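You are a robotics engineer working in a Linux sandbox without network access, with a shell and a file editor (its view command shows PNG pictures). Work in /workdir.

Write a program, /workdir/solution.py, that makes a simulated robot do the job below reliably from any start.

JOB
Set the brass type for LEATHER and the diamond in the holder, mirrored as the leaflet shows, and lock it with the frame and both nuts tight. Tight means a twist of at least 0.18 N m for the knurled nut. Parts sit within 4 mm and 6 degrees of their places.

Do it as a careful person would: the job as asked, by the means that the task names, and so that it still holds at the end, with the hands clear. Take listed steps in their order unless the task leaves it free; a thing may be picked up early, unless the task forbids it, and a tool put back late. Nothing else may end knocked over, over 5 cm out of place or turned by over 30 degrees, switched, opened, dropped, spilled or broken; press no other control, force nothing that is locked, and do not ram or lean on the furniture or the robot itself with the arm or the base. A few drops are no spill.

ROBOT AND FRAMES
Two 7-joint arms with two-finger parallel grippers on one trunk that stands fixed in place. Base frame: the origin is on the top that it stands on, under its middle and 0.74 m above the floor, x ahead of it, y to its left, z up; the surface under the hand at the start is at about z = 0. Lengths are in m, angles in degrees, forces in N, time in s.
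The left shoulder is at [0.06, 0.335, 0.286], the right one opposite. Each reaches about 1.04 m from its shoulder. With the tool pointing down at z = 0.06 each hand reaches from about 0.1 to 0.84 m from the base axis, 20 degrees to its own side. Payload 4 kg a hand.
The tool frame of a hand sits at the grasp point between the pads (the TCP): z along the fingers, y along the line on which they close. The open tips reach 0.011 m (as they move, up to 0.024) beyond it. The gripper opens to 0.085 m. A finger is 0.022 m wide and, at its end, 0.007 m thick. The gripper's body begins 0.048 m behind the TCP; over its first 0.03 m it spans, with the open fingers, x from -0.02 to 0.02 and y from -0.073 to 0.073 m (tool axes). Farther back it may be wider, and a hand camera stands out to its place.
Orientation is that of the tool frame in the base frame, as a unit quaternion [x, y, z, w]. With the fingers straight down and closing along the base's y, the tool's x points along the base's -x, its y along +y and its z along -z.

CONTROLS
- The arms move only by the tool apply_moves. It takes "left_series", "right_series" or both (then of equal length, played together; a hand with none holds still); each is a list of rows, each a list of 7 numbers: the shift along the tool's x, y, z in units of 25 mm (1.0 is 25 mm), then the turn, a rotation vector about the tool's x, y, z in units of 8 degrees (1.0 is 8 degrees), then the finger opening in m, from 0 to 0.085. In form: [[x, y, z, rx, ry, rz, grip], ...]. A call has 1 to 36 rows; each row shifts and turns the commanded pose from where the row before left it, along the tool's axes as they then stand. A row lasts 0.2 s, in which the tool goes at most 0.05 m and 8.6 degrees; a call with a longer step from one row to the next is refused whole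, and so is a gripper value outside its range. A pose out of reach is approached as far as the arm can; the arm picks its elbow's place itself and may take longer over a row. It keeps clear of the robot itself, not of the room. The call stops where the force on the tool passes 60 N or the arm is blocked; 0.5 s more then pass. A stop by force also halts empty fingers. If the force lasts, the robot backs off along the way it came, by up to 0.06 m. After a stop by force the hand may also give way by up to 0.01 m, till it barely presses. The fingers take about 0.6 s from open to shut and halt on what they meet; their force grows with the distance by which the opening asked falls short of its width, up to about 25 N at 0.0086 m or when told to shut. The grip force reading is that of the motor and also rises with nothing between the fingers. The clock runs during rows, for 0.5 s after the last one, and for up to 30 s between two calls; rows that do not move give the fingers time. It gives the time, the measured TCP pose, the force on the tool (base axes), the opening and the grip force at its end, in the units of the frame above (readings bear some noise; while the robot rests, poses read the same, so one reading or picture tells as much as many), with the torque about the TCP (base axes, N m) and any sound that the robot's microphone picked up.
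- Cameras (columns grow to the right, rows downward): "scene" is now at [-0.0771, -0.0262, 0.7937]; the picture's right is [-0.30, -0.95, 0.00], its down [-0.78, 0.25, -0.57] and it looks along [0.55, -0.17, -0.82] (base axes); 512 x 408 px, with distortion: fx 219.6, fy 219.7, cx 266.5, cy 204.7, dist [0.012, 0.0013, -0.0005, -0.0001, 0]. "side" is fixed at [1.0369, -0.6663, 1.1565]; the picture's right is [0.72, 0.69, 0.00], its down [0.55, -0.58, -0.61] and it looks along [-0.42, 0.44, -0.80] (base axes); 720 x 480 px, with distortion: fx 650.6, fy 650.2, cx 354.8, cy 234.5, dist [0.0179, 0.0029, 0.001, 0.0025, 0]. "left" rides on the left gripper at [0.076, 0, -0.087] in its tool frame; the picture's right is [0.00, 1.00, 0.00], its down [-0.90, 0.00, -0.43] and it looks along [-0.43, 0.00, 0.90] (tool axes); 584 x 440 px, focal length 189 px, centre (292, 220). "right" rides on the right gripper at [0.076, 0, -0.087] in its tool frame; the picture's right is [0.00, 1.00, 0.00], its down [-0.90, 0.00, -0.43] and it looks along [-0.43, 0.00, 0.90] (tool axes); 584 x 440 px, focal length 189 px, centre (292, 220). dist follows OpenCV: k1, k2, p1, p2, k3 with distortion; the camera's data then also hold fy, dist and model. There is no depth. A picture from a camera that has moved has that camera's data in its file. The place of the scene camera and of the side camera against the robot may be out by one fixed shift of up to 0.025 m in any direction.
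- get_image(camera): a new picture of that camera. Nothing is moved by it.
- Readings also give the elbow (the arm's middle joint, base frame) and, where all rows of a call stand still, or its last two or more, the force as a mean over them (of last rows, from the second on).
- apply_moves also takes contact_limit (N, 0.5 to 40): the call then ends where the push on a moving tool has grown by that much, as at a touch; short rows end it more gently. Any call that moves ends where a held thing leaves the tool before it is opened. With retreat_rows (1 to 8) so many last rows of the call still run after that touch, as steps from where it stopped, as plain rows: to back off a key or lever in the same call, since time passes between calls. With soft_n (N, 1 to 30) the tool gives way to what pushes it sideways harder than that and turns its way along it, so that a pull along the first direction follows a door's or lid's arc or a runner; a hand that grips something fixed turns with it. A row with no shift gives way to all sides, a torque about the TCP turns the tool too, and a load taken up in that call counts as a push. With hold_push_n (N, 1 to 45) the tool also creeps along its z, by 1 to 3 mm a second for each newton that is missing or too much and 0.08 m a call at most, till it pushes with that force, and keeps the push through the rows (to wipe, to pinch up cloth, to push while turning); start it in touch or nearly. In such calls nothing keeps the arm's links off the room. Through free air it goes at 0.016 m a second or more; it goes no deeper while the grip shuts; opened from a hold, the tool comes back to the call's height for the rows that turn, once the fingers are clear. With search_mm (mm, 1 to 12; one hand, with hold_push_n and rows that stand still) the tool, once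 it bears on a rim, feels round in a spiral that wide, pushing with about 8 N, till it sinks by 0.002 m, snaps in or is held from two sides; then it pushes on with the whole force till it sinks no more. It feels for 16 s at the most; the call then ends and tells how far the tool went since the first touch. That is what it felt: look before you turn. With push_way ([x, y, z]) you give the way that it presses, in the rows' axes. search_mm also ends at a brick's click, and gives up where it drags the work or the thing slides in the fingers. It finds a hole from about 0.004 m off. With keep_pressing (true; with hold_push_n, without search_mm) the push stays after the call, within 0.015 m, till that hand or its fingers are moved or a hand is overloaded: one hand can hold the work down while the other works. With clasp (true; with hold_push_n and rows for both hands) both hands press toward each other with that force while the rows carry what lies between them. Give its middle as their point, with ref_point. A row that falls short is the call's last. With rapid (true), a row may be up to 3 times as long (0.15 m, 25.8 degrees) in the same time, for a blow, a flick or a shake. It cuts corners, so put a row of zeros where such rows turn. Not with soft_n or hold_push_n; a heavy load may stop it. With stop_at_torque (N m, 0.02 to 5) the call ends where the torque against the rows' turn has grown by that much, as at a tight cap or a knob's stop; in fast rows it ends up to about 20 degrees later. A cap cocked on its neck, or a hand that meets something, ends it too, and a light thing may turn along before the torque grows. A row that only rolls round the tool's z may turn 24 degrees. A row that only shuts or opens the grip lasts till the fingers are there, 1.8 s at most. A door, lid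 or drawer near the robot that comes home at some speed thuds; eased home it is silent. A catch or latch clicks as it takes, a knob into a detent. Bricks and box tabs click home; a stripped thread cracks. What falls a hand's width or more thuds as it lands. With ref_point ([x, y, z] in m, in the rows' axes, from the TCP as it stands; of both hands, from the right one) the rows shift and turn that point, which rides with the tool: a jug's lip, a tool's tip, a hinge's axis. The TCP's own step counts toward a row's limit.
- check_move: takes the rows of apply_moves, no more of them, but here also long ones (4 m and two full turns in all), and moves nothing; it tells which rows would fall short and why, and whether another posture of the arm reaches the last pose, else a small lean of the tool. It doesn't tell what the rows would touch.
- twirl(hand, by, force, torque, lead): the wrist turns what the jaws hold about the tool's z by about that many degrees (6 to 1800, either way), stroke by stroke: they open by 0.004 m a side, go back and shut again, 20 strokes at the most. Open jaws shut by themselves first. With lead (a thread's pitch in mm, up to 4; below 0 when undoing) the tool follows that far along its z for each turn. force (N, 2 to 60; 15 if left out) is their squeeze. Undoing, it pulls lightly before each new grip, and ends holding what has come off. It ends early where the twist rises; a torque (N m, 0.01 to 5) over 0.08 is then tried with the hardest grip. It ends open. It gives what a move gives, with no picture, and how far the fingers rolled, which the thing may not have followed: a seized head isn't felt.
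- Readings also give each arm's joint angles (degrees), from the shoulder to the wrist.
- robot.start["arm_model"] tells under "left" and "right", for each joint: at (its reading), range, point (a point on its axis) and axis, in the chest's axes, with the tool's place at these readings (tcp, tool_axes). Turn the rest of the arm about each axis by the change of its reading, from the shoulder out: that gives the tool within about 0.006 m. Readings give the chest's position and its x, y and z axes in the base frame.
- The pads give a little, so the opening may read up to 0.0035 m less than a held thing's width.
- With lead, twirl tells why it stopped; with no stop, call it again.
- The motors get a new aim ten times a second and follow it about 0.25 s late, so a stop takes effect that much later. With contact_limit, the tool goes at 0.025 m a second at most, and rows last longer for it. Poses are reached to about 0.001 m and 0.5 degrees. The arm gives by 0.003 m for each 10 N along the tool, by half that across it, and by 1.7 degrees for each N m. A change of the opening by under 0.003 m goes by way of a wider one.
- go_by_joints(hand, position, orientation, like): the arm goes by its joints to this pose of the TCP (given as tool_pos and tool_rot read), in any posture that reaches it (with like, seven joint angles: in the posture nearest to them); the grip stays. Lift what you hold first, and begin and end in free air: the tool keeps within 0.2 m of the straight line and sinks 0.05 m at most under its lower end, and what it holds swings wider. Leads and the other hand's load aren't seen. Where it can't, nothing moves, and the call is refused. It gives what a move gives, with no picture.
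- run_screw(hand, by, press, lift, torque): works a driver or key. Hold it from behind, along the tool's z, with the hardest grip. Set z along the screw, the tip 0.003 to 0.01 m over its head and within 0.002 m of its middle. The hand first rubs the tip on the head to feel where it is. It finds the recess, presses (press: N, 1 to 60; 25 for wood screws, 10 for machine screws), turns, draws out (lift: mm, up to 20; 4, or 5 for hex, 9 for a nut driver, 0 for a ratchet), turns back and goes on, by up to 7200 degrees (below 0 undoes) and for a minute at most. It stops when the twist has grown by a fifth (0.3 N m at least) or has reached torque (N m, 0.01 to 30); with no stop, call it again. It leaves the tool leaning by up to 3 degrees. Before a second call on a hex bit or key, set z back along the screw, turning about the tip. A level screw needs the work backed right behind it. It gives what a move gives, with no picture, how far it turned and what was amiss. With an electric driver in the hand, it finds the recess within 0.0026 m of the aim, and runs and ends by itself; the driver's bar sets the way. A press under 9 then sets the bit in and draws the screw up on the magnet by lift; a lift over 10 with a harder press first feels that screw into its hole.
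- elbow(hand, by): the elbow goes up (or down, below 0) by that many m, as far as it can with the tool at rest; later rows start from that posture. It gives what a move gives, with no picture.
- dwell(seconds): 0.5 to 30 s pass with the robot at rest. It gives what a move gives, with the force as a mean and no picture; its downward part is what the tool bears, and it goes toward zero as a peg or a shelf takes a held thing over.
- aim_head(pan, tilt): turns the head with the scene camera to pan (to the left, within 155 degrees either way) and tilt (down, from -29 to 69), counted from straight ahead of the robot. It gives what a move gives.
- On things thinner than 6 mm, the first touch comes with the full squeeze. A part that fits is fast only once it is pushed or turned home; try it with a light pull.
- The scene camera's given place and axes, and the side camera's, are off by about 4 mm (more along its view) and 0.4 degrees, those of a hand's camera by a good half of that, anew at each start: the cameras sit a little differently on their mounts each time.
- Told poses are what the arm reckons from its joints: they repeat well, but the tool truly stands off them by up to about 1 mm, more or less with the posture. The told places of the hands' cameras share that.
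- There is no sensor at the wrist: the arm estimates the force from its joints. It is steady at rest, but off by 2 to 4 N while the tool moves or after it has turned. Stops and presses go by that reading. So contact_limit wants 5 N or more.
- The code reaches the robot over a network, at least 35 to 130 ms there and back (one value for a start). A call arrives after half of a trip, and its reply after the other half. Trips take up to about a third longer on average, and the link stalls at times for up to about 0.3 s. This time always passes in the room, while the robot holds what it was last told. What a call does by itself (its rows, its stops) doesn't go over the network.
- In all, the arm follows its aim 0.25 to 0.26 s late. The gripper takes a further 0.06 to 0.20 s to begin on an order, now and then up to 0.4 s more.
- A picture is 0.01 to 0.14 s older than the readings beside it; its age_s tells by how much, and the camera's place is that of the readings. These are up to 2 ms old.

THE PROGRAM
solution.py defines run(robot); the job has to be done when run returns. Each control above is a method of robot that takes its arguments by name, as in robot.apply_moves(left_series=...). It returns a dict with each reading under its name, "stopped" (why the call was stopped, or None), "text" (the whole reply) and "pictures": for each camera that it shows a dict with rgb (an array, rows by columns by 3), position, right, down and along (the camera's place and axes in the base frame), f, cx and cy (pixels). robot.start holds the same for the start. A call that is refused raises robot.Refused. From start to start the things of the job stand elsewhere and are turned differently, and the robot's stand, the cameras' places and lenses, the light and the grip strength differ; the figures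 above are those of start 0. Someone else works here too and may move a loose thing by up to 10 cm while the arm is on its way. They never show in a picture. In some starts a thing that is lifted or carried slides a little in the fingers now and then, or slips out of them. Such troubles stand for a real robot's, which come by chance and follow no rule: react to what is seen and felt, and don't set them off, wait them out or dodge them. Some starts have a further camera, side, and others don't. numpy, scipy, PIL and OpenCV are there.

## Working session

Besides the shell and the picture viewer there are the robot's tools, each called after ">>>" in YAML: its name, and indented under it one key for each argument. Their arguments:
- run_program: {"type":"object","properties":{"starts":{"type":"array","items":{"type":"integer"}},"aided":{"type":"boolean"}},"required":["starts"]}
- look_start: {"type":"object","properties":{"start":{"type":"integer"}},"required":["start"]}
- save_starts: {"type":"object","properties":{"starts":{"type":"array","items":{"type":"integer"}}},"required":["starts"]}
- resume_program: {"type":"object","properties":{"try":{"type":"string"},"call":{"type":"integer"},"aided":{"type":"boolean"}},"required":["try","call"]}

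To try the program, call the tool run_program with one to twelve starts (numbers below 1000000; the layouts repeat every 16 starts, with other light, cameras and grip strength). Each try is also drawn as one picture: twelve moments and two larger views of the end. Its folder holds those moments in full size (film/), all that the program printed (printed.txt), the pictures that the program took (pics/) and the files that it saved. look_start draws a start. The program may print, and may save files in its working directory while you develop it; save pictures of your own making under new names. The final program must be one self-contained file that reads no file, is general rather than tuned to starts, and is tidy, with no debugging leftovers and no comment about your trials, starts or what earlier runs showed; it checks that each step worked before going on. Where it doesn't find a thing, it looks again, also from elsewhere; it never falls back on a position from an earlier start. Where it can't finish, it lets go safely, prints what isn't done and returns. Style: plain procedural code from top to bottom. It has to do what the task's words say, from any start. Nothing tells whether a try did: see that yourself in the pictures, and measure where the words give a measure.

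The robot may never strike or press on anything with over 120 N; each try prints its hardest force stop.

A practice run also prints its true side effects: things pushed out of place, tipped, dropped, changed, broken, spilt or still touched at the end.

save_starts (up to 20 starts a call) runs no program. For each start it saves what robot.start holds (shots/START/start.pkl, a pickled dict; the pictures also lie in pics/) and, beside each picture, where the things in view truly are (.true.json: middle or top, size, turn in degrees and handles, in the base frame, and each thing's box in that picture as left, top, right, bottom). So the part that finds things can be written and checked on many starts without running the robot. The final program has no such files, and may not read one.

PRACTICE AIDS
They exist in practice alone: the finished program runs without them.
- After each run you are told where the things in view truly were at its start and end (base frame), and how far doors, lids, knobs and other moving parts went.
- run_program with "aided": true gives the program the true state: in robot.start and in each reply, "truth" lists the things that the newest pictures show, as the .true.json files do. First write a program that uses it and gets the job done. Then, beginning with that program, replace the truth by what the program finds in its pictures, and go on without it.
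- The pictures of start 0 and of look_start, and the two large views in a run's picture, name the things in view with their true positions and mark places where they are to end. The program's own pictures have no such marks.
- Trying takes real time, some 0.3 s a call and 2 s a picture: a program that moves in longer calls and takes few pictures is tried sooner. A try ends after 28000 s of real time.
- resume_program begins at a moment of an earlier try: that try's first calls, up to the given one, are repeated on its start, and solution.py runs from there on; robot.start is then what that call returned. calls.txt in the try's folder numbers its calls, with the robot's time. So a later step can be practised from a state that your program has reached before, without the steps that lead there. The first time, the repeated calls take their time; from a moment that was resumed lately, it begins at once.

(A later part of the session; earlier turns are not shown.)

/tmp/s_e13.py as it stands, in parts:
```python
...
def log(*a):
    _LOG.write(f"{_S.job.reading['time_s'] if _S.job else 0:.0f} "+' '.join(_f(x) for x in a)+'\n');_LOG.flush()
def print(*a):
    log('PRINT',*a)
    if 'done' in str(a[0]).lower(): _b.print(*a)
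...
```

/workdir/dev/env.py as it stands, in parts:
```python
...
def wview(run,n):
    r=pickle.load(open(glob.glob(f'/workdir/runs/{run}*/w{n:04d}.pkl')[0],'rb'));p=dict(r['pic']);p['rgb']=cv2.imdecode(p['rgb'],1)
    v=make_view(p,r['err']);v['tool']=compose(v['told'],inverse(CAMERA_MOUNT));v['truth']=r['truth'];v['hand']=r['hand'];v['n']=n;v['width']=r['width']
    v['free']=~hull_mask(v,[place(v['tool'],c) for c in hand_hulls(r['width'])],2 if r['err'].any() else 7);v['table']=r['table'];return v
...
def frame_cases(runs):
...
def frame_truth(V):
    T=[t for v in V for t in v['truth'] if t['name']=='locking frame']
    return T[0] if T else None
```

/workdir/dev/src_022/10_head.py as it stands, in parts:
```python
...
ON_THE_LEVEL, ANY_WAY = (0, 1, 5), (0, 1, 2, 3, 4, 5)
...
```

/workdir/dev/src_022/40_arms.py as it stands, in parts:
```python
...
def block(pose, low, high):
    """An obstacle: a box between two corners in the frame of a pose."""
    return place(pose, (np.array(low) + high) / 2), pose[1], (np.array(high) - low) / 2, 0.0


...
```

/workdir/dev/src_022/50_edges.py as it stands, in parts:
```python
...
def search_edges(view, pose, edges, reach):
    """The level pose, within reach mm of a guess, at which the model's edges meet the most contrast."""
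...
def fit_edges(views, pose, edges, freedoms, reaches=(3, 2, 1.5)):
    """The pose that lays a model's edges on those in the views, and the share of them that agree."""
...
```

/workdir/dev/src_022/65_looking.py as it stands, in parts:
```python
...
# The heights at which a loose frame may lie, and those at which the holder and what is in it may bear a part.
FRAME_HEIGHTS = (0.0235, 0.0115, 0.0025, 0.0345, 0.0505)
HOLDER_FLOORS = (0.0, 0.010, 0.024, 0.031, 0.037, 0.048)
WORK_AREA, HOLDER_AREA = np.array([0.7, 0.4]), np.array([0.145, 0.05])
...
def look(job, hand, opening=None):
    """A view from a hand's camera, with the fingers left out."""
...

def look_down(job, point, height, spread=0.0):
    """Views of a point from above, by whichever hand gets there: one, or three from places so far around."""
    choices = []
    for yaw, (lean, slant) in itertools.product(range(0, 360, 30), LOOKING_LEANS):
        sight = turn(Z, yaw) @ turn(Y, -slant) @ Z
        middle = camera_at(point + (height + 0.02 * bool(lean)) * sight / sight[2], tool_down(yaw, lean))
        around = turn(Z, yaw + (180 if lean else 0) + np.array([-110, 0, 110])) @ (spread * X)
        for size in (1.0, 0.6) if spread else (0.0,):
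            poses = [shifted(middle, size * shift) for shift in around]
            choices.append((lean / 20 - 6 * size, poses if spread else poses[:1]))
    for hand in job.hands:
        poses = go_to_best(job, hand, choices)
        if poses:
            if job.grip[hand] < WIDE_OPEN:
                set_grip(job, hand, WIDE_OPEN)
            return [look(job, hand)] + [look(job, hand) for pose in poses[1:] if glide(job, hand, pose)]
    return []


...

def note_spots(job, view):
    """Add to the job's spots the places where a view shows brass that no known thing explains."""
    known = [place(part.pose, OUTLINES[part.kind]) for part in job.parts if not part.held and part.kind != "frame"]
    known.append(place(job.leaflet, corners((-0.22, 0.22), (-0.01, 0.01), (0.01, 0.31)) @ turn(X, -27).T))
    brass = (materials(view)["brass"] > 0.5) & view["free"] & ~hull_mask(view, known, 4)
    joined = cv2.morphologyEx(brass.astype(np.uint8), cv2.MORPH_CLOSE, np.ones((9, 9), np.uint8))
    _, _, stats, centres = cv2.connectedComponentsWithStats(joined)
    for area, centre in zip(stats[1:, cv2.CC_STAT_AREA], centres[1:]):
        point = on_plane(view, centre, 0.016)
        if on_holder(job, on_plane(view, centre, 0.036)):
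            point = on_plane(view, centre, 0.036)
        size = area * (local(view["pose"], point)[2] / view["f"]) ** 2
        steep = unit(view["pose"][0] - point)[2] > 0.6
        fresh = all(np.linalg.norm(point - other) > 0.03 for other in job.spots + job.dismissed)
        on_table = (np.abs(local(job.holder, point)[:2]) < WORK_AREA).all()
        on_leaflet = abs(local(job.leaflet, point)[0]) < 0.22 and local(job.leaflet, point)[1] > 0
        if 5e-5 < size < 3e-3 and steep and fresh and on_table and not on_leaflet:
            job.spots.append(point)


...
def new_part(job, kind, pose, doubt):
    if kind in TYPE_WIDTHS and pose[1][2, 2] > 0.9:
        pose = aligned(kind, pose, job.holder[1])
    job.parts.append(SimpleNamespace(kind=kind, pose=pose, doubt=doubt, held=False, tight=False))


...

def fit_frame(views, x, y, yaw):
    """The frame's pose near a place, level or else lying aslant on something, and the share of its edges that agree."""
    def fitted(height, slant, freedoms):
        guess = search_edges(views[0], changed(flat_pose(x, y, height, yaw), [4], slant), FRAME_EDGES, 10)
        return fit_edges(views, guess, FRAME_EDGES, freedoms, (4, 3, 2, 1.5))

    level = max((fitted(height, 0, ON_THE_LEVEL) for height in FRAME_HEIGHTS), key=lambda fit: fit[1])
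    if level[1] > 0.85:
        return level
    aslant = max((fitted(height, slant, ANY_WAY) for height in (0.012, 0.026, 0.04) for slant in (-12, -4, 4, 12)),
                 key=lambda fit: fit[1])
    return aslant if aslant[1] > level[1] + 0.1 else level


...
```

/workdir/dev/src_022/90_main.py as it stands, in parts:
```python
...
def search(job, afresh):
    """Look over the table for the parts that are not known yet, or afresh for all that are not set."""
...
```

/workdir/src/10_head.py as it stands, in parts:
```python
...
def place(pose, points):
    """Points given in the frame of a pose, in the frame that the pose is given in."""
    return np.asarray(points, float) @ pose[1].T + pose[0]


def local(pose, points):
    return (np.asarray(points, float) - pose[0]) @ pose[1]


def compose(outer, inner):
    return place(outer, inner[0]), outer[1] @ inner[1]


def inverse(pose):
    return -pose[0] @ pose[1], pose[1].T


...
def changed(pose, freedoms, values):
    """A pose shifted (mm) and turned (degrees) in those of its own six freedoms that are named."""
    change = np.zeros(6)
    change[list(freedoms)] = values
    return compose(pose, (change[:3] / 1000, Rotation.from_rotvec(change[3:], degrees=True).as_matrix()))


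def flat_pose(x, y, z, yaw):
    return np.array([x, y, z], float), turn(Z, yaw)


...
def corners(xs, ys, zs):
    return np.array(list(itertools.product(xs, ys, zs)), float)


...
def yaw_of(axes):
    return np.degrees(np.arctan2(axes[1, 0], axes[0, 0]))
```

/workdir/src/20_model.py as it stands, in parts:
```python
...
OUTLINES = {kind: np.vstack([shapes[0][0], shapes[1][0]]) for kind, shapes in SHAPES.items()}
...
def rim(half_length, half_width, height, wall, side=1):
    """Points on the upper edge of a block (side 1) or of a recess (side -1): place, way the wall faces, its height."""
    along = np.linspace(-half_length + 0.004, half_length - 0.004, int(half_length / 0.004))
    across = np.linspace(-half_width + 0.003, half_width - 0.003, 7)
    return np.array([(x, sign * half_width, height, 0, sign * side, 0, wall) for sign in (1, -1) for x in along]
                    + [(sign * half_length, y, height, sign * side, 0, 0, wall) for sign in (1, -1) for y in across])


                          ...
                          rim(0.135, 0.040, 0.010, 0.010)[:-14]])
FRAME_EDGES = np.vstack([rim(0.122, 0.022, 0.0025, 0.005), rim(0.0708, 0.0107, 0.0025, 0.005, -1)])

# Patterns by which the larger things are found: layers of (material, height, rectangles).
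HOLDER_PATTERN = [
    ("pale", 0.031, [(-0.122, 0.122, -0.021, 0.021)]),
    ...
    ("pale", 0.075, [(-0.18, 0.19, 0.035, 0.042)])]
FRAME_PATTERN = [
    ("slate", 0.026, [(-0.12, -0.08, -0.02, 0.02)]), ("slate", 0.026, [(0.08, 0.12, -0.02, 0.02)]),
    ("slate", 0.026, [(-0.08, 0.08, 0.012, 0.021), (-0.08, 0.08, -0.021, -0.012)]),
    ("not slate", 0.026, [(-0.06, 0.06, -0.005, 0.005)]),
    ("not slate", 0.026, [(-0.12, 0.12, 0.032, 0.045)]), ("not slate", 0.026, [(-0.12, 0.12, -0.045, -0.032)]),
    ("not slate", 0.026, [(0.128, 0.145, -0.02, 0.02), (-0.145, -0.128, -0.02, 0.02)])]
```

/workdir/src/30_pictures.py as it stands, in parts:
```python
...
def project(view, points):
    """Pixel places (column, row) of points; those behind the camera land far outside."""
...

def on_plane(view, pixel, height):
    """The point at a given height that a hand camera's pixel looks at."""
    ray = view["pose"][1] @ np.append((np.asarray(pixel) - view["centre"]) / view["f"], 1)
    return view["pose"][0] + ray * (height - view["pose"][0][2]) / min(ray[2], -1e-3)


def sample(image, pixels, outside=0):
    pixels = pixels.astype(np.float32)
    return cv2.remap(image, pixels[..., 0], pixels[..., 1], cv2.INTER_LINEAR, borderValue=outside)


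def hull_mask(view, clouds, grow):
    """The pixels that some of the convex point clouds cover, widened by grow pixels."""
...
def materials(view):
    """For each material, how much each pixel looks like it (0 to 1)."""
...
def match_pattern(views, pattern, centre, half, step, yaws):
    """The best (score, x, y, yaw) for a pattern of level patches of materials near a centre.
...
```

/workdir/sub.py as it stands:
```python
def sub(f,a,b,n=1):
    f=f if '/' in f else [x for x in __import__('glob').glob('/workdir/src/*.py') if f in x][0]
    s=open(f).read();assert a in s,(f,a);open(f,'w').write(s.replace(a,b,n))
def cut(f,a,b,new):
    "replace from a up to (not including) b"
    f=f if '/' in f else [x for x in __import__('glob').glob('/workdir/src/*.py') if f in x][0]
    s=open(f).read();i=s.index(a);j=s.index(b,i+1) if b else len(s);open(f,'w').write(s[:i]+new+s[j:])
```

View /tmp/m0.png

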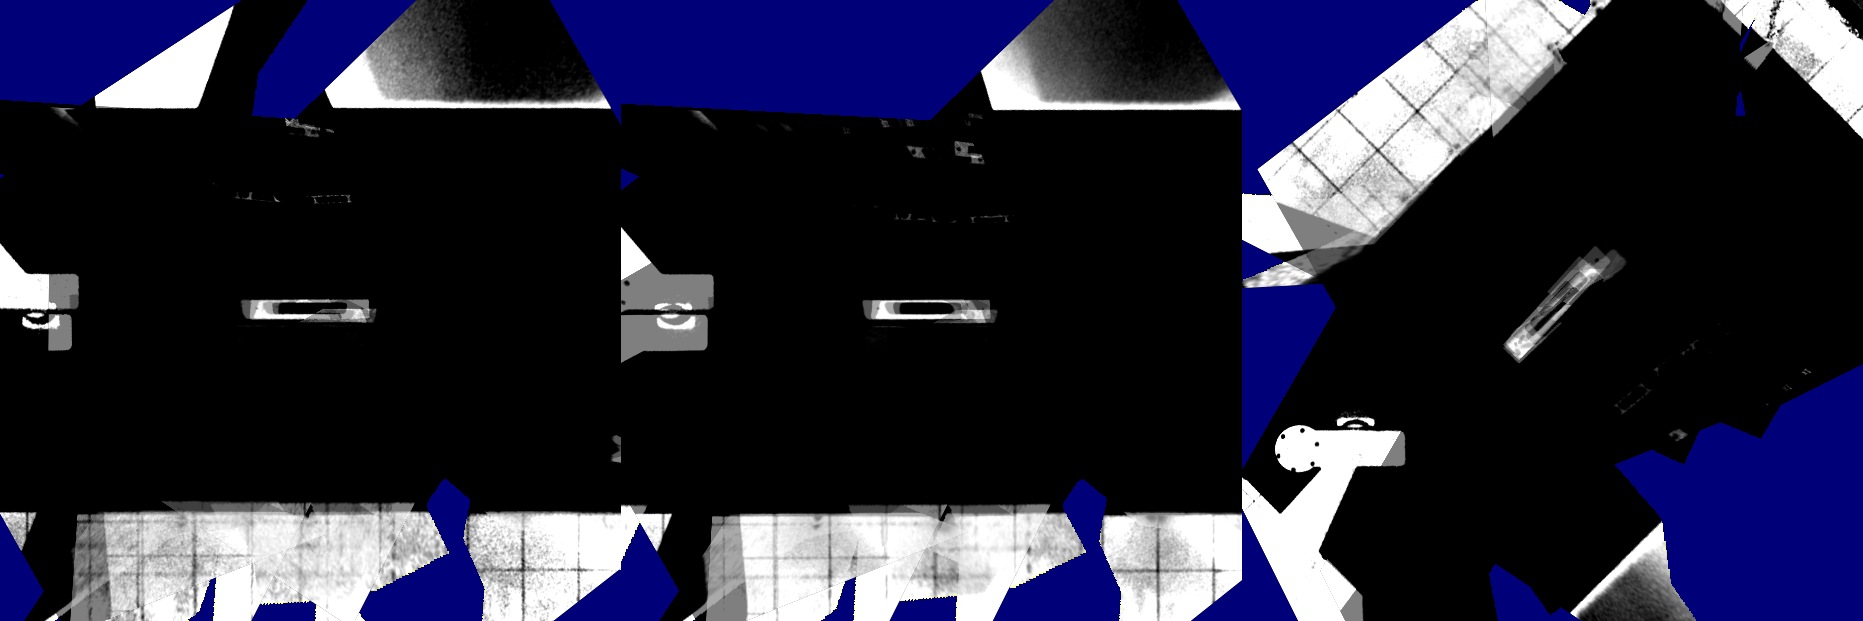

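```bash
cd /workdir; python3 - <<'E'
from sub import *
cut('20_model','FRAME_PATTERN = [',None,'''FRAME_PATTERN = [
    ("slate", [(-0.12, -0.08, -0.02, 0.02)]), ("slate", [(0.08, 0.12, -0.02, 0.02)]),
    ("slate", [(-0.08, 0.08, 0.012, 0.021), (-0.08, 0.08, -0.021, -0.012)]),
    ("not slate", [(-0.06, 0.06, -0.005, 0.005)]),
    ("not slate", [(-0.12, 0.12, 0.03, 0.045)]), ("not slate", [(-0.12, 0.12, -0.045, -0.03)]),
    ("not slate", [(0.126, 0.145, -0.02, 0.02), (-0.145, -0.126, -0.02, 0.02)])]
''')
sub('20_model','''FRAME_EDGES = np.vstack([rim(0.122, 0.022, 0.0025, 0.005), rim(0.0708, 0.0107, 0.0025, 0.005, -1)])
''','''FRAME_EDGES = np.vstack([rim(0.122, 0.022, 0.0025, 0.005), rim(0.0708, 0.0107, 0.0025, 0.005, -1)])
FRAME_RIMS = np.array([rim(0.122, 0.022, height, 0)[:, :3] for height in (0.0025, -0.0025)])
''')
sub('20_model','layers of (material, height, rectangles).','layers of (material, height, rectangles).\n# The frame may lie at any height, so its layers have none.')
s=open('src/50_edges.py').read()
s+='''

def slate_depth(view, pose):
    """How far each pixel lies inside the slate-coloured patch, its window filled, about a pose of the frame."""
    near = hull_mask(view, [place(pose, OUTLINES["frame"])], 25)
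    patch = ((materials(view)["slate"] > 0.5) & view["free"] & near).astype(np.uint8)
    patch = cv2.morphologyEx(patch, cv2.MORPH_OPEN, np.ones((3, 3), np.uint8))
    patch = cv2.morphologyEx(np.pad(patch, 40), cv2.MORPH_CLOSE, np.ones((61, 61), np.uint8))[40:-40, 40:-40]
    depth = cv2.distanceTransform(patch, cv2.DIST_L2, 0) - cv2.distanceTransform(1 - patch, cv2.DIST_L2, 0)
    return cv2.GaussianBlur(depth - 0.5 * np.sign(depth), (0, 0), 1)


def fit_outline(views, pose, freedoms):
    """The pose that lays the frame's outline on that of its colour in the views, and the share of it that agrees.

    The coloured patch may be a little narrower all round than the frame.
    """
    depths = [slate_depth(view, pose) for view in views]
    frees = [cv2.erode(view["free"].astype(np.float32), np.ones((7, 7)), borderValue=0) for view in views]
    for tolerance in (8, 2, 0.5):
        shown = [sample(free, project(view, place(pose, FRAME_RIMS))).min(0) > 0.99 for view, free in zip(views, frees)]

        def errors(values):
            rims = place(changed(pose, freedoms, values[1:]), FRAME_RIMS)
            inside = [map_coordinates(depth, project(view, rims).T[::-1], float, order=1, mode="nearest").min(1)[clear]
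                      for view, depth, clear in zip(views, depths, shown)]
            return np.concatenate([np.concatenate(inside) + 1 - values[0], 3 * values[:1], 0.03 * values[1:]])

        fit = least_squares(errors, np.zeros(len(freedoms) + 1), loss="cauchy", f_scale=tolerance)
        pose = changed(pose, freedoms, fit.x[1:])
    return pose, (np.abs(fit.fun[:-len(fit.x)]) < 1.2).sum() / max(np.sum(shown), 30)
'''
open('src/50_edges.py','w').write(s)
cut('65_look','def fit_frame',None,'''def match_frame(views, centre, half, step, yaws):
    """The level pose near a centre at which the views look most like the frame, and its score."""
    score, x, y, yaw, height = max(
        (*match_pattern(views, [(material, height, patches) for material, patches in FRAME_PATTERN],
                        centre, half, step, yaws), height) for height in (0.008, 0.026, 0.045))
    return flat_pose(x, y, height - 0.0025, yaw), score


def fit_frame(views, guess):
    """The frame's pose, level on something known or else aslant, and the share of its outline that agrees."""
    guess = match_frame(views, guess[0], 0.04, 0.002, yaw_of(guess[1]) + np.arange(-8, 9))[0]
    pose, share = max((fit_outline(views, changed(guess, [0], along), ANY_WAY) for along in (0, -15, 15)),
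                      key=lambda fit: fit[1])
    pitch, roll = np.abs(np.degrees(np.arcsin(pose[1][2, :2])))
    heights = [height for height in FRAME_HEIGHTS if -0.002 < height - pose[0][2] < 0.004]
    if heights and pitch < 1.5 and roll < 10:
        return flat_pose(*pose[0][:2], heights[0], yaw_of(pose[1])), share
    return fit_edges(views, pose, FRAME_EDGES, ANY_WAY, (2, 1.5, 1.5))[0], share


def find_frame(job, views):
    """Add the locking frame to the job's parts if it shows on the table in the views and bears a closer look."""
    table = place(job.holder, corners(*np.outer(WORK_AREA, (-1, 1)), [0]))
    views = [dict(view, free=view["free"] & over_table(job, view)) for view in views]
    for _ in range(3):
        guess, score = match_frame(views, job.holder[0], 0.55, 0.006, range(0, 180, 5))
        close = look_down(job, guess[0], 0.21, spread=0.06, across=yaw_of(guess[1])) if score > 0.6 else []
        pose, share = fit_frame(close, guess) if close else (guess, 0)
        if share > 0.65:
            new_part(job, "frame", pose, 1 - share)
            if pose[0][2] == FRAME_HEIGHTS[0]:
                job.room += [block(pose, (x - 0.008, -0.04, -0.02), (x + 0.008, 0.04, -0.0025)) for x in (-0.065, 0.065)]
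            return
        for view in views:
            view["free"] &= ~hull_mask(view, [place(guess, OUTLINES["frame"])], 3)
''')
sub('65_look','''    table = place(job.holder, corners(*np.outer(WORK_AREA, (-1, 1)), [0]))
    views = [dict(view, free=view["free"] & over_table(job, view)) for view in views]
''','''    views = [dict(view, free=view["free"] & over_table(job, view)) for view in views]
''')
sub('65_look','''def note_spots''','''def over_table(job, view):
    """The pixels of a view that look at the table."""
    pixels = np.dstack(np.meshgrid(*map(np.arange, view["free"].shape[::-1])))
    return (np.abs(local(job.holder, on_plane(view, pixels, 0))[..., :2]) < WORK_AREA).all(-1)


def note_spots''')
cut('30_pict','def on_plane','def sample','''def on_plane(view, pixels, height):
    """The points at a given height that pixels of a hand camera look at."""
    slopes = (np.asarray(pixels) - view["centre"]) / view["f"]
    rays = np.concatenate([slopes, np.ones_like(slopes[..., :1])], -1) @ view["pose"][1].T
    return view["pose"][0] + rays * (height - view["pose"][0][2]) / np.minimum(rays[..., 2:], -1e-3)


''')
sub('65_look','''def look_down(job, point, height, spread=0.0):
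    """Views of a point from above, by whichever hand gets there: one, or three from places so far around."""
''','''def look_down(job, point, height, spread=0.0, across=None):
    """Views of a point from above, by whichever hand gets there: one, or three from places so far around.

    Across is the yaw of a long thing that had best run along the picture's width.
    """
''')
sub('65_look','''            choices.append((lean / 20 - 6 * size, poses if spread else poses[:1]))''','''            choices.append((lean / 20 + 4 * lengthwise - 6 * size, poses if spread else poses[:1]))''')
sub('65_look','''        for size in (1.0, 0.6)''','''        lengthwise = 0 if across is None else np.cos(np.radians(yaw - across)) ** 2
        for size in (1.0, 0.6)''')
sub('65_look','FRAME_HEIGHTS = (0.0235, 0.0115, 0.0025, 0.0345, 0.0505)','FRAME_HEIGHTS = (0.0235, 0.0115, 0.0025, 0.0345, 0.0515)')
E
./py <<E
seen={}
for f in sorted(glob.glob('/workdir/runs/02[2]*/log.txt')):
    run=f.split('/')[-2]
    for l in open(f):
        if ' holder [' in l:
            h=re.search(r'holder \[(\S+) (\S+) \S+\] (\S+)',l);H=flat_pose(float(h[1])/1000,float(h[2])/1000,0,float(h[3]));job=SimpleNamespace(holder=H)
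        m=re.match(r'\d+ survey \(([\d ]+)\)',l)
        if m:
            V=[wview(run,int(n)) for n in m[1].split()];t=frame_truth(V)
            if not t: continue
            k=(run,tuple(t['centre']));seen[k]=seen.get(k,0)+1
            if seen[k]>1: continue
            for v in V: v['free']&=over_table(job,v)
            t0=time.time();p,s=match_frame(V,H[0],.55,.006,range(0,180,5));t0=time.time()-t0
            for v in V: v['free']&=~hull_mask(v,[place(flat_pose(*t['centre'],t['yaw']),OUTLINES['frame'])],12)
            p2,s2=match_frame(V,H[0],.55,.006,range(0,180,5))
            print(run,(local(H,t['centre'])*1000).round(),round(s,2),((p[0]-t['centre'])*1000).round(),'junk',round(s2,2),local(H,p2[0]),round(t0,1))
def rep(p,t,H): return f"{((p[0]-t['centre'])@H[1]*1000).round(1)} {(yaw_of(p[1])-t['yaw']+90)%180-90:.1f} {np.degrees(np.arcsin(p[1][2,[1,0]])).round(1)}"
for run,ns,g,H in frame_cases(['022','021']):
    V=[wview(run,n) for n in ns];t=frame_truth(V)
    ok=t and np.linalg.norm(np.array(t['centre'][:2])-g[:2])<.08
    if ns[0]<50 and run[2]=='1': continue
    p,s=fit_frame(V,flat_pose(g[0],g[1],0,g[2]))
    print(run[9:],ns[0],*(((local(H,t['centre'])*1000).round(),t['tilt'],'|',rep(p,t,H)) if ok else ['junk']),round(s,2))
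E
```

```text
022_start56 [286. -32.  24.] 0.96 [ 0.  3. -1.] junk 0.68 [-0.556 -0.157  0.042] 0.9
022_start56 [ 1.  1. 35.] 0.84 [  5.  -6. -12.] junk 0.66 [-0.45  -0.153  0.005] 1.0
022_start57 [307. -15.  24.] 0.97 [-1.  3. -1.] junk 0.65 [ 0.287 -0.33   0.042] 1.1
022_start57 [ 1. 55.  9.] 0.81 [-1. -1. -3.] junk 0.63 [-0.055 -0.33   0.042] 0.9
022_start58 [239.  52.  24.] 0.97 [ 0.  2. -1.] junk 0.66 [ 0.518 -0.042  0.024] 1.0
022_start58 [ 1. -1. 44.] 0.91 [ 1.  0. -2.] junk 0.65 [ 0.552 -0.059  0.042] 0.9
022_start59 [307.  35.  24.] 0.97 [-1.  1. -1.] junk 0.65 [-0.546  0.108  0.024] 1.0
022_start60 [296.   3.  24.] 0.98 [-2. -3. -1.] junk 0.64 [-0.534  0.108  0.024] 0.9
022_start60 [15. 56.  9.] 0.82 [-3. -2. -3.] junk 0.65 [-0.072 -0.33   0.042] 0.8
022_start61 [258.  17.  24.] 0.96 [ 0.  0. -1.] junk 0.64 [-0.546 -0.005  0.024] 0.8
022_start61 [-0. -0. 35.] 0.89 [  0.   0. -12.] junk 0.63 [-0.546  0.067  0.042] 0.9
022_start61 [ 0.  1. 35.] 0.88 [  0.  -1. -12.] junk 0.7 [-0.534  0.037  0.042] 0.8
022_start62 [274.  81.  24.] 0.93 [ 2.  4. -1.] junk 0.64 [-0.534  0.107  0.024] 1.2
022_start62 [29. 53. 10.] 0.81 [ 1.  1. -5.] junk 0.62 [-0.072 -0.33   0.042] 0.8
022_start63 [247.  57.  24.] 0.97 [ 1.  3. -1.] junk 0.67 [-0.564 -0.157  0.024] 0.8
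022_start63 [ 1.  1. 35.] 0.84 [ -2.   0. -12.] junk 0.69 [-0.522 -0.089  0.042] 0.8
50 466 [ -40. -135.    3.] 0 | [ 0.4 -1.2 -0.5] -0.0 [0. 0.] 1.0
53 440 [-1.  2. 35.] 0 | [-0.1 -1.5 -0.5] 0.3 [0. 0.] 0.99
53 458 [-1.  2. 35.] 0 | [ 0.4 -1.3 -0.5] 0.3 [0. 0.] 0.99
53 470 [-1.  2. 35.] 0 | [ 0.2 -1.5 -0.5] 0.2 [0. 0.] 0.96
53 482 [-1.  2. 35.] 0 | [-0.2 -1.4 -0.5] 0.3 [0. 0.] 1.0
56 40 [286. -32.  24.] 0 | [-0.   0.1 -0.5] -0.5 [0. 0.] 1.0
56 726 [ 1.  1. 35.] 0 | [-1.  -0.3 -0.5] -0.1 [0. 0.] 1.0
56 754 junk 0.37
56 786 junk 0.37
56 854 junk 0.46
56 922 junk 0.33
57 40 [307. -15.  24.] 0 | [-1.4  0.6 -0.5] 0.3 [0. 0.] 1.0
57 501 [ 1. 55.  9.] 19 | [-0.9 -0.1 -0.2] 0.2 [-20.2   0.1] 0.96
57 545 [ 1. 55.  9.] 19 | [-1.4 -0.1 -1. ] 0.2 [-19.5   0. ] 0.96
57 600 [ 1. 55.  9.] 19 | [-0.5 -0.2  1.1] 0.1 [-20.1   0.1] 0.95
57 655 [ 1. 55.  9.] 19 | [-1.3 -0.1 -0.9] 0.2 [-19.9   0. ] 0.96
58 40 [239.  52.  24.] 0 | [-1.   1.6 -0.5] -0.2 [0. 0.] 1.0
58 507 [ 1. -1. 44.] 4 | [-1.4  1.  -0.6] -0.1 [7. 5.] 1.0
58 538 junk 0.4
58 561 junk 0.22
58 610 junk 0.44
58 673 junk 0.35
59 40 [307.  35.  24.] 0 | [ 0.2  0.6 -0.5] 0.4 [0. 0.] 1.0
59 749 [-0. 61.  9.] 165 | [ 0.   0.7 -1.8] 0.1 [-15.9   0.3] 0.98
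59 777 [-0. 61.  9.] 165 | [ 0.2  0.1 -2.1] 0.0 [-16.3   0.3] 0.98
59 805 [-0. 61.  9.] 165 | [ 0.1  0.1 -2. ] 0.0 [-16.7   0.6] 0.99
59 839 [15. 84.  3.] 0 | [-0.7  0.5 -0.5] -0.3 [0. 0.] 0.99
59 874 [-6. 84.  3.] 0 | [ 0.1  0.6 -0.5] 0.2 [0. 0.] 0.97
60 40 [296.   3.  24.] 0 | [ 1.  -0.2 -0.5] 0.2 [0. 0.] 1.0
60 503 [289. -12.  24.] 0 | [ 0.2  0.6 -0.5] 0.5 [0. 0.] 0.98
60 543 [-3.  1. 52.] 0 | [-0.2  0.4 -0.5] -0.2 [0. 0.] 0.96
60 559 [-3.  1. 52.] 0 | [-0.2  0.3 -0.5] 0.0 [0. 0.] 0.96
60 575 [-3.  1. 52.] 0 | [-0.5  0.2 -0.5] -0.0 [0. 0.] 0.97
60 591 [-3.  1. 52.] 0 | [-0.4  0.3 -0.5] -0.0 [0. 0.] 0.95
60 617 [15. 56.  9.] 18 | [ 0.2 -0.4 -1. ] 0.0 [-19.1   0.2] 0.99
60 668 junk 0.35
60 727 [15. 56.  9.] 18 | [-0.  -0.3 -1.9] 0.1 [-18.3  -0.2] 1.0
60 789 [15. 56.  9.] 18 | [-0.1 -0.4 -1.7] 0.1 [-18.9  -0.2] 1.0
61 40 [258.  17.  24.] 0 | [ 0.1  0.1 -0.5] 0.4 [0. 0.] 1.0
61 428 [258.   0.  24.] 0 | [ 0.6  0.4 -0.5] 0.3 [0. 0.] 0.98
61 462 [-0. -0. 35.] 0 | [ 0.5  0.9 -0.5] 0.1 [0. 0.] 0.99
61 478 [-0. -0. 35.] 0 | [ 0.6  0.7 -0.5] 0.0 [0. 0.] 1.0
61 504 [-0. -0. 35.] 0 | [ 0.7  1.1 -0.5] 0.3 [0. 0.] 0.99
61 542 [-0. -0. 35.] 0 | [ 0.1  0.9 -0.5] 0.3 [0. 0.] 0.99
61 590 [-0. -0. 35.] 0 | [ 0.5  0.3 -0.5] 0.0 [0. 0.] 0.99
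61 612 [ 1. -1. 35.] 0 | [-0.5  0.6 -0.5] 0.2 [0. 0.] 0.99
61 628 [ 1. -1. 35.] 0 | [-0.8  0.7 -0.5] 0.2 [0. 0.] 1.0
61 650 [ 0.  1. 35.] 0 | [ 0.8  0.5 -0.5] 0.2 [0. 0.] 1.0
61 678 junk 0.42
61 724 junk 0.5
62 40 [274.  81.  24.] 0 | [ 0.1  1.2 -0.5] -0.5 [0. 0.] 1.0
62 457 [270.  66.  24.] 0 | [ 0.   0.7 -0.5] -0.4 [0. 0.] 0.97
62 498 [29. 53. 10.] 20 | [-0.2  0.2 -1.1] -0.0 [-20.5   0.3] 0.95
62 548 [29. 53. 10.] 20 | [-0.7 -0.  -0.7] -0.1 [19.8 -0.6] 0.94
62 594 [29. 53. 10.] 20 | [-0.1  0.2 -1.9] -0.0 [-19.9  -0.1] 0.95
62 640 [29. 53. 10.] 20 | [-0.3  0.2 -1.4] -0.0 [-20.5   0.3] 0.95
63 40 [247.  57.  24.] 0 | [ 0.2 -0.3 -0.5] 0.4 [0. 0.] 0.99
63 431 [247.  57.  24.] 0 | [ 0.1  0.  -0.5] 0.3 [0. 0.] 1.0
63 588 [248.  49.  24.] 0 | [-0.3  0.6 -0.5] -0.3 [0. 0.] 1.0
63 620 [ 1.  1. 35.] 0 | [-1.  -0.1 -0.5] 0.0 [0. 0.] 1.0
63 650 junk 0.32
63 672 junk 0.45
63 721 junk 0.36
63 770 junk 0.59
```

```bash
cd /workdir; python3 - <<'E'
from sub import *
cut('65_look','def find_frame',None,'''def find_frame(job, views):
    """Add the locking frame to the job's parts if it shows on the table in the views and bears a closer look."""
    views = [dict(view, free=view["free"] & over_table(job, view)) for view in views]
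    guess, score = match_frame(views, job.holder[0], 0.55, 0.006, range(0, 180, 5))
    close = look_down(job, guess[0], 0.21, spread=0.06, across=yaw_of(guess[1])) if score > 0.66 else []
    pose, share = fit_frame(close, guess) if close else (guess, 0)
    if share > 0.75:
        new_part(job, "frame", pose, 1 - share)
        if pose[0][2] == FRAME_HEIGHTS[0]:
            job.room += [block(pose, (x - 0.008, -0.04, -0.02), (x + 0.008, 0.04, -0.0025)) for x in (-0.065, 0.065)]
''')
E
./py <<E
def rel(a,b):
    d=compose(inverse(a),b);return np.r_[d[0][:2]*1000,yaw_of(d[1])].round(1)
for f in sorted(glob.glob('/workdir/runs/02[12]*/log.txt')+glob.glob('/workdir/runs/017*/log.txt')):
    run=f.split('/')[-2];seen=set()
    for l in open(f):
        m=re.match(r'\d+ sighted (\d+) frame (seat)?',l)
        if m:
            v=wview(run,int(m[1]));t=frame_truth([v])
            if not t or t['tilt'] not in (0,180) or tuple(t['centre']) in seen: continue
            seen.add(tuple(t['centre']))
            T=flat_pose(*t['centre'][:2],t['centre'][2]-.0005,t['yaw']);G=changed(T,ON_THE_LEVEL,(3,-2,1))
            a,sa=fit_edges([v],search_edges(v,G,FRAME_EDGES,6),FRAME_EDGES,ON_THE_LEVEL)
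            b,sb=fit_outline([v],G,ON_THE_LEVEL);c,sc=fit_edges([v],b,FRAME_EDGES,ON_THE_LEVEL,(2,1.5))
            print(run[:3],run[9:],m[1],m[2] or '',t['centre'][2],'old',rel(T,a),round(sa,2),'outline',rel(T,b),round(sb,2),'edges',rel(T,c),round(sc,2))
E
```

```text
017 32 351  0.024 old [ 3.1  0.1 -0.1] 0.94 outline [ 3.3  0.2 -0. ] 1.0 edges [ 3.1  0.1 -0.1] 0.94
017 32 367 seat 0.035 old [ 2.  -2.8  0.5] 0.68 outline [ 1.9 -1.7 -0. ] 1.0 edges [ 2.  -0.8  0. ] 0.91
017 33 331  0.024 old [-1.1  0.3  0.4] 0.98 outline [-0.8  0.1  0.4] 1.0 edges [-1.1  0.3  0.4] 0.98
017 33 345 seat 0.035 old [-1.  -2.   0.1] 0.53 outline [-0.7 -0.7  0.2] 1.0 edges [-1.   0.4 -0.2] 0.84
017 34 416  0.024 old [-0.1 -1.  -0.5] 0.92 outline [-0.2 -0.8 -0.3] 1.0 edges [-0.1 -1.  -0.5] 0.92
017 35 486  0.024 old [-0.5 -0.1 -0.2] 0.96 outline [-0.3  0.2 -0.1] 1.0 edges [-0.5 -0.1 -0.2] 0.96
017 35 501 seat 0.035 old [ 0.2 -0.5 -0.1] 0.54 outline [ 1.3  1.4 -0.1] 0.96 edges [0.3 2.4 0.1] 0.83
017 36 496  0.024 old [0.7 0.6 0.3] 0.98 outline [0.  0.5 0.4] 1.0 edges [0.7 0.6 0.3] 0.98
017 36 510 seat 0.035 old [0.1 2.1 0.5] 0.84 outline [0.3 1.9 0.4] 1.0 edges [0.1 2.1 0.5] 0.84
017 38 377  0.024 old [-0.1 -0.2 -0.2] 0.95 outline [ 0.1 -0.1 -0.3] 0.99 edges [-0.1 -0.2 -0.2] 0.94
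017 38 390 seat 0.035 old [1.6 0.7 0.1] 0.66 outline [0.9 0.1 0.3] 0.89 edges [1.6 0.7 0.1] 0.65
017 39 407  0.024 old [-0.3 -1.6  0. ] 1.0 outline [-0.3 -1.8  0.2] 1.0 edges [-0.3 -1.6  0. ] 1.0
017 39 421 seat 0.035 old [ 0.7 -0.1 -0.1] 0.81 outline [ 0.7 -0.6 -0.1] 0.98 edges [ 0.7 -0.1 -0.1] 0.81
021 45 422  0.024 old [-0.8  0.6  0.2] 1.0 outline [-0.8  0.7  0.2] 1.0 edges [-0.8  0.6  0.2] 1.0
021 45 440 seat 0.035 old [-0.6  0.9 -0. ] 0.94 outline [-0.3  0.3 -0.1] 1.0 edges [-0.6  0.9 -0. ] 0.96
021 47 418  0.024 old [1.  0.3 0.5] 0.94 outline [0.7 0.3 0.5] 1.0 edges [1.  0.3 0.5] 0.94
021 47 435 seat 0.035 old [ 0.  -0.7  0.1] 0.75 outline [-0.4  0.2  0.2] 0.93 edges [ 0.  -0.7  0.1] 0.8
021 50 451  0.024 old [ 2.6  0.3 -0.5] 0.96 outline [ 3.   0.5 -0.3] 1.0 edges [ 2.5  0.3 -0.5] 0.96
021 50 473  0.003 old [-0.3  1.3 -0. ] 0.95 outline [-0.5  1.4 -0. ] 1.0 edges [-0.3  1.3 -0. ] 0.95
021 50 489 seat 0.035 old [-0.4 -0.3 -0. ] 0.62 outline [0.1 1.1 0. ] 0.93 edges [-0.4  2.  -0.1] 0.66
021 53 417  0.024 old [-1.7  0.5  0.1] 0.99 outline [-1.9  0.6  0.1] 1.0 edges [-1.7  0.5  0.1] 0.99
021 53 435 seat 0.035 old [7.4 1.1 0.4] 0.59 outline [-1.1  1.6  0.5] 1.0 edges [-0.3  1.   0.4] 0.72
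022 56 705  0.024 old [-0.1 -0.3 -0.5] 0.98 outline [ 0.  -0.3 -0.5] 0.99 edges [-0.1 -0.3 -0.5] 0.98
022 57 479  0.024 old [-1.2  1.5  0.3] 0.79 outline [-1.5  1.9  0.3] 1.0 edges [-1.2  1.5  0.3] 0.8
022 58 488  0.024 old [ 0.6  0.7 -0.4] 0.8 outline [ 0.7  0.7 -0.3] 0.96 edges [ 0.6  0.7 -0.4] 0.8
022 59 725  0.024 old [-0.2 -0.3  0.4] 0.94 outline [ 0.4 -0.4  0.5] 1.0 edges [-0.2 -0.3  0.4] 0.94
022 59 852  0.003 old [-0.9 -0.2 -0.4] 1.0 outline [-1.1 -0.5 -0.3] 1.0 edges [-0.9 -0.2 -0.4] 1.0
022 59 887  0.003 old [-0.3  0.1  0.2] 0.89 outline [-0.2 -0.1  0.2] 0.91 edges [-0.3  0.1  0.2] 0.89
022 59 905 seat 0.035 old [-2.7  0.6 -0.1] 0.75 outline [ 2.5  0.2 -0.1] 1.0 edges [ 1.6  0.7 -0.1] 0.7
022 60 485  0.024 old [ 0.4 -0.2  0.2] 0.96 outline [ 0.1 -0.1  0.1] 1.0 edges [ 0.4 -0.2  0.2] 0.98
022 60 522  0.024 old [1.6 0.1 0.4] 0.96 outline [0.7 0.2 0.3] 1.0 edges [1.7 0.1 0.4] 0.96
022 60 550  0.052 old [-0.9  0.6  0. ] 0.71 outline [-0.9  0.7 -0.2] 0.92 edges [-0.9  0.6  0. ] 0.7
022 61 410  0.024 old [-0.6 -0.3  0.4] 1.0 outline [-0.4 -0.3  0.4] 1.0 edges [-0.5 -0.3  0.4] 1.0
022 61 441  0.024 old [ 1.  -0.7  0.3] 0.96 outline [-0.7 -0.7  0.4] 1.0 edges [ 1.  -0.7  0.3] 0.98
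022 61 469  0.035 old [2.2 1.1 0.1] 0.73 outline [3.9 0.  0.1] 1.0 edges [2.2 1.1 0.1] 0.72
022 61 619  0.035 old [ 1.   2.2 -0. ] 0.76 outline [1.9 0.4 0.3] 0.98 edges [ 1.   2.2 -0. ] 0.76
022 62 439  0.024 old [ 0.9  0.3 -0.5] 1.0 outline [ 1.4  0.2 -0.4] 1.0 edges [ 0.9  0.3 -0.5] 1.0
022 62 476  0.024 old [ 1.3  0.1 -0.5] 0.98 outline [-0.3  0.2 -0.4] 1.0 edges [ 1.3  0.1 -0.5] 0.98
022 63 570  0.024 old [ 0.1 -0.   0.3] 0.82 outline [-0.2 -0.1  0.3] 1.0 edges [ 0.1 -0.   0.3] 0.82
022 63 601  0.024 old [ 0.5  0.2 -0.3] 0.76 outline [ 0.2  0.2 -0.3] 1.0 edges [ 0.5  0.2 -0.3] 0.76
```

```bash
cd /workdir; for s in 59 60; do echo "#### $s"; awk '/CHAOS drop frame end/{p=1} p' runs/022_start$s/log.txt | grep -v -E "sighted [0-9]+ [A-Z] seat|find_frame|check_line|BRING" | cut -c1-190 | head -32; done
```

```text
#### 59
1175 CHAOS drop frame end [490 -37.1 109]
1176 PRINT The frame slipped out of the fingers.
1176 LOOK AGAIN frame [570 -29.4 87.3]
1194 fit_frame (749 751 753) (0.5 0.0146 2) [500 20.7 7.2] -0.929 tilt 15.9 0.914 (frame off [-0.1 -0.7 1.8] -1 165) cpu 3.12
1203 == plan frame [500 20.7 7.2] skip 0 (right seat lean 0 to [500 -41.4 34.5]) cpu 0.282
1207 sighted 762 frame  [-0.1 -1.3 0 0 0 -0.1] 0.794 (frame off [0 0.6 1.5] -1 165)
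1211 press [-0.4 1.3 7.9] 0 stop (-0.8 0.3 0.2) w 62.4 0.3
1214 LOOK AGAIN frame [500 19.4 7.5]
1228 fit_frame (777 779 781) (0.5 0.0146 0) [500 20.1 6.9] -0.967 tilt 16.2 0.984 (frame off [-0.2 -0.1 2.1] -1 165) cpu 2.96
1228 TAKE FAILED
1237 == plan frame [500 20.1 6.9] skip 1 (right seat lean 15 to [500 -41.4 34.5]) cpu 0.27
1243 sighted 790 frame  [-0.1 -0.9 0 0 0 0] 0.645 (frame off [-0.1 0.7 1.8] -1 165)
1247 press [-0.2 1 3.1] 0  (-1 3.3 2.7) w 62.4 0.1
1250 LOOK AGAIN frame [500 19.3 7.2]
1264 fit_frame (805 807 809) (0.5 0.0146 1) [500 20.1 7] -0.984 tilt 16.8 0.962 (frame off [-0.1 -0.1 2] -1 165) cpu 2.94
1264 TAKE FAILED
1273 == plan frame [500 20.1 7] skip 1 (right seat lean 15 to [500 -41.4 34.5]) cpu 0.247
1279 sighted 818 frame  [0 -0.4 0 0 0 0] 0.697 (frame off [-0.1 0.3 1.9] -1 165)
1284 press [-0.2 1.3 1.8] 0  (-0.6 3.1 1.9) w 62.1 0.1
1294 CHAOS drop frame mid [510 -1.1 98.2]
1295 PRINT The frame slipped out of the fingers.
1295 LOOK AGAIN frame [508 4.1 75.4]
1308 fit_frame (839 841 843) (0.52 0.0466 1) [514 43.4 0.6] 1.61 tilt 0.167 1 (frame off [0.7 -0.4 2.4] 2 0) cpu 2.88
1316 == plan frame [514 43.4 0.6] skip 2 (right seat lean 15 to [500 -41.4 34.5]) cpu 0.342
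1320 sighted 852 frame  [0.6 -0.6 0 0 0 0] 0.983 (frame off [0.1 0.2 2.4] 2 0)
1335 CHAOS drop frame end [486 -29.4 112]
1336 PRINT The frame slipped out of the fingers.
1336 LOOK AGAIN frame [494 -11.3 83.9]
1350 fit_frame (874 876 878) (0.492 0.0466 170) [494 43.5 0.3] 170 tilt 0.347 0.96 (frame off [0 -0.5 2.7] -10 0) cpu 2.96
1359 == plan frame [494 43.5 0.3] skip 2 (right seat lean -15 to [500 -41.4 34.5]) cpu 0.258
1363 sighted 887 frame  [0.1 0.4 0 0 0 0] 0.727 (frame off [0.1 -0.2 2.7] -10 0)
1381 press [0.6 0.1 -0.8] 0.004  (0 -0.8 5) w 44 31.7
#### 60
810 CHAOS drop frame end [493 -41.8 109]
811 PRINT The frame slipped out of the fingers.
811 LOOK AGAIN frame [567 -44.3 87.2]
829 fit_frame (543 545 547) (0.48 -0.0402 0) [487 -32 34.5] 0.078 tilt 1.21e-06 0.528 (H off [5.1 -10 1.5] 0 0) cpu 3.45
829 == plan frame [487 -32 34.5] skip 1 (right seat lean 0 to [500 -42.2 34.5]) cpu 0.956
838 sighted 550 frame  NONE 0.357 (H off [5.1 -10 1.5] 0 0)
838 LOOK AGAIN frame [487 -32 34.5]
851 fit_frame (559 561 563) (0.478 -0.0402 1) [497 -41.3 53.8] -0.364 tilt 2.68 0.675 (frame off [0 0.3 -1.8] 0 0) cpu 3.37
851 TAKE FAILED
851 == plan frame [497 -41.3 53.8] skip 1 (right seat lean -14 to [500 -42.2 34.5]) cpu 1.07
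859 sighted 566 frame  NONE 0.409 (frame off [0 0.3 -1.8] 0 0)
859 LOOK AGAIN frame [497 -41.3 53.8]
872 fit_frame (575 577 579) (0.478 -0.0402 0) [466 -41 50.5] 0.0905 tilt 0 0.506 (E off [9.4 -1 -14.5] 1 0) cpu 3.33
872 TAKE FAILED
872 == plan frame [466 -41 50.5] skip 2 (right seat lean 0 to [500 -42.2 34.5]) cpu 1.16
880 sighted 582 frame  NONE 0.375 (E off [9.4 -1 -14.5] 1 0)
880 LOOK AGAIN frame [466 -41 50.5]
892 fit_frame (591 593 595) (0.478 -0.0402 1) [477 -40.8 50.5] -0.243 tilt 0 0.503 (E off [-2.4 -1.2 -14.5] 1 0) cpu 2.82
892 TAKE FAILED
892 == plan frame [477 -40.8 50.5] skip 2 (right seat lean 0 to [500 -42.2 34.5]) cpu 0.888
899 sighted 598 frame  [6.3 -0.2 0 0 0 0] 0.494 (frame off [13.2 0 1.5] 0 0)
910 CHAOS drop frame end [500 -42.9 106]
911 PRINT The frame slipped out of the fingers.
911 LOOK AGAIN frame [496 -42.4 92.5]
924 fit_frame (617 619 621) (0.514 0.00977 1) [515 13.6 8] 0.0311 tilt 19.1 0.89 (frame off [-0.2 0.4 1] 0 18) cpu 2.14
931 == plan frame [515 13.6 8] skip 3 None cpu 0.346
931 search False
956 survey (629 631 633 635 637 639 641 643) ([812 26])
964 recognise (645 647 649) [812 26.2 16] () (nut off [127 -54.2 5] -129 0) cpu 0.025
964 == plan frame [515 13.6 8] skip 3 None cpu 0.438
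964 search True
992 survey (652 654 656 658 660 662 664 666) ([108 -31] [162 -91] [942 -23] [816 23] [631 70])
```

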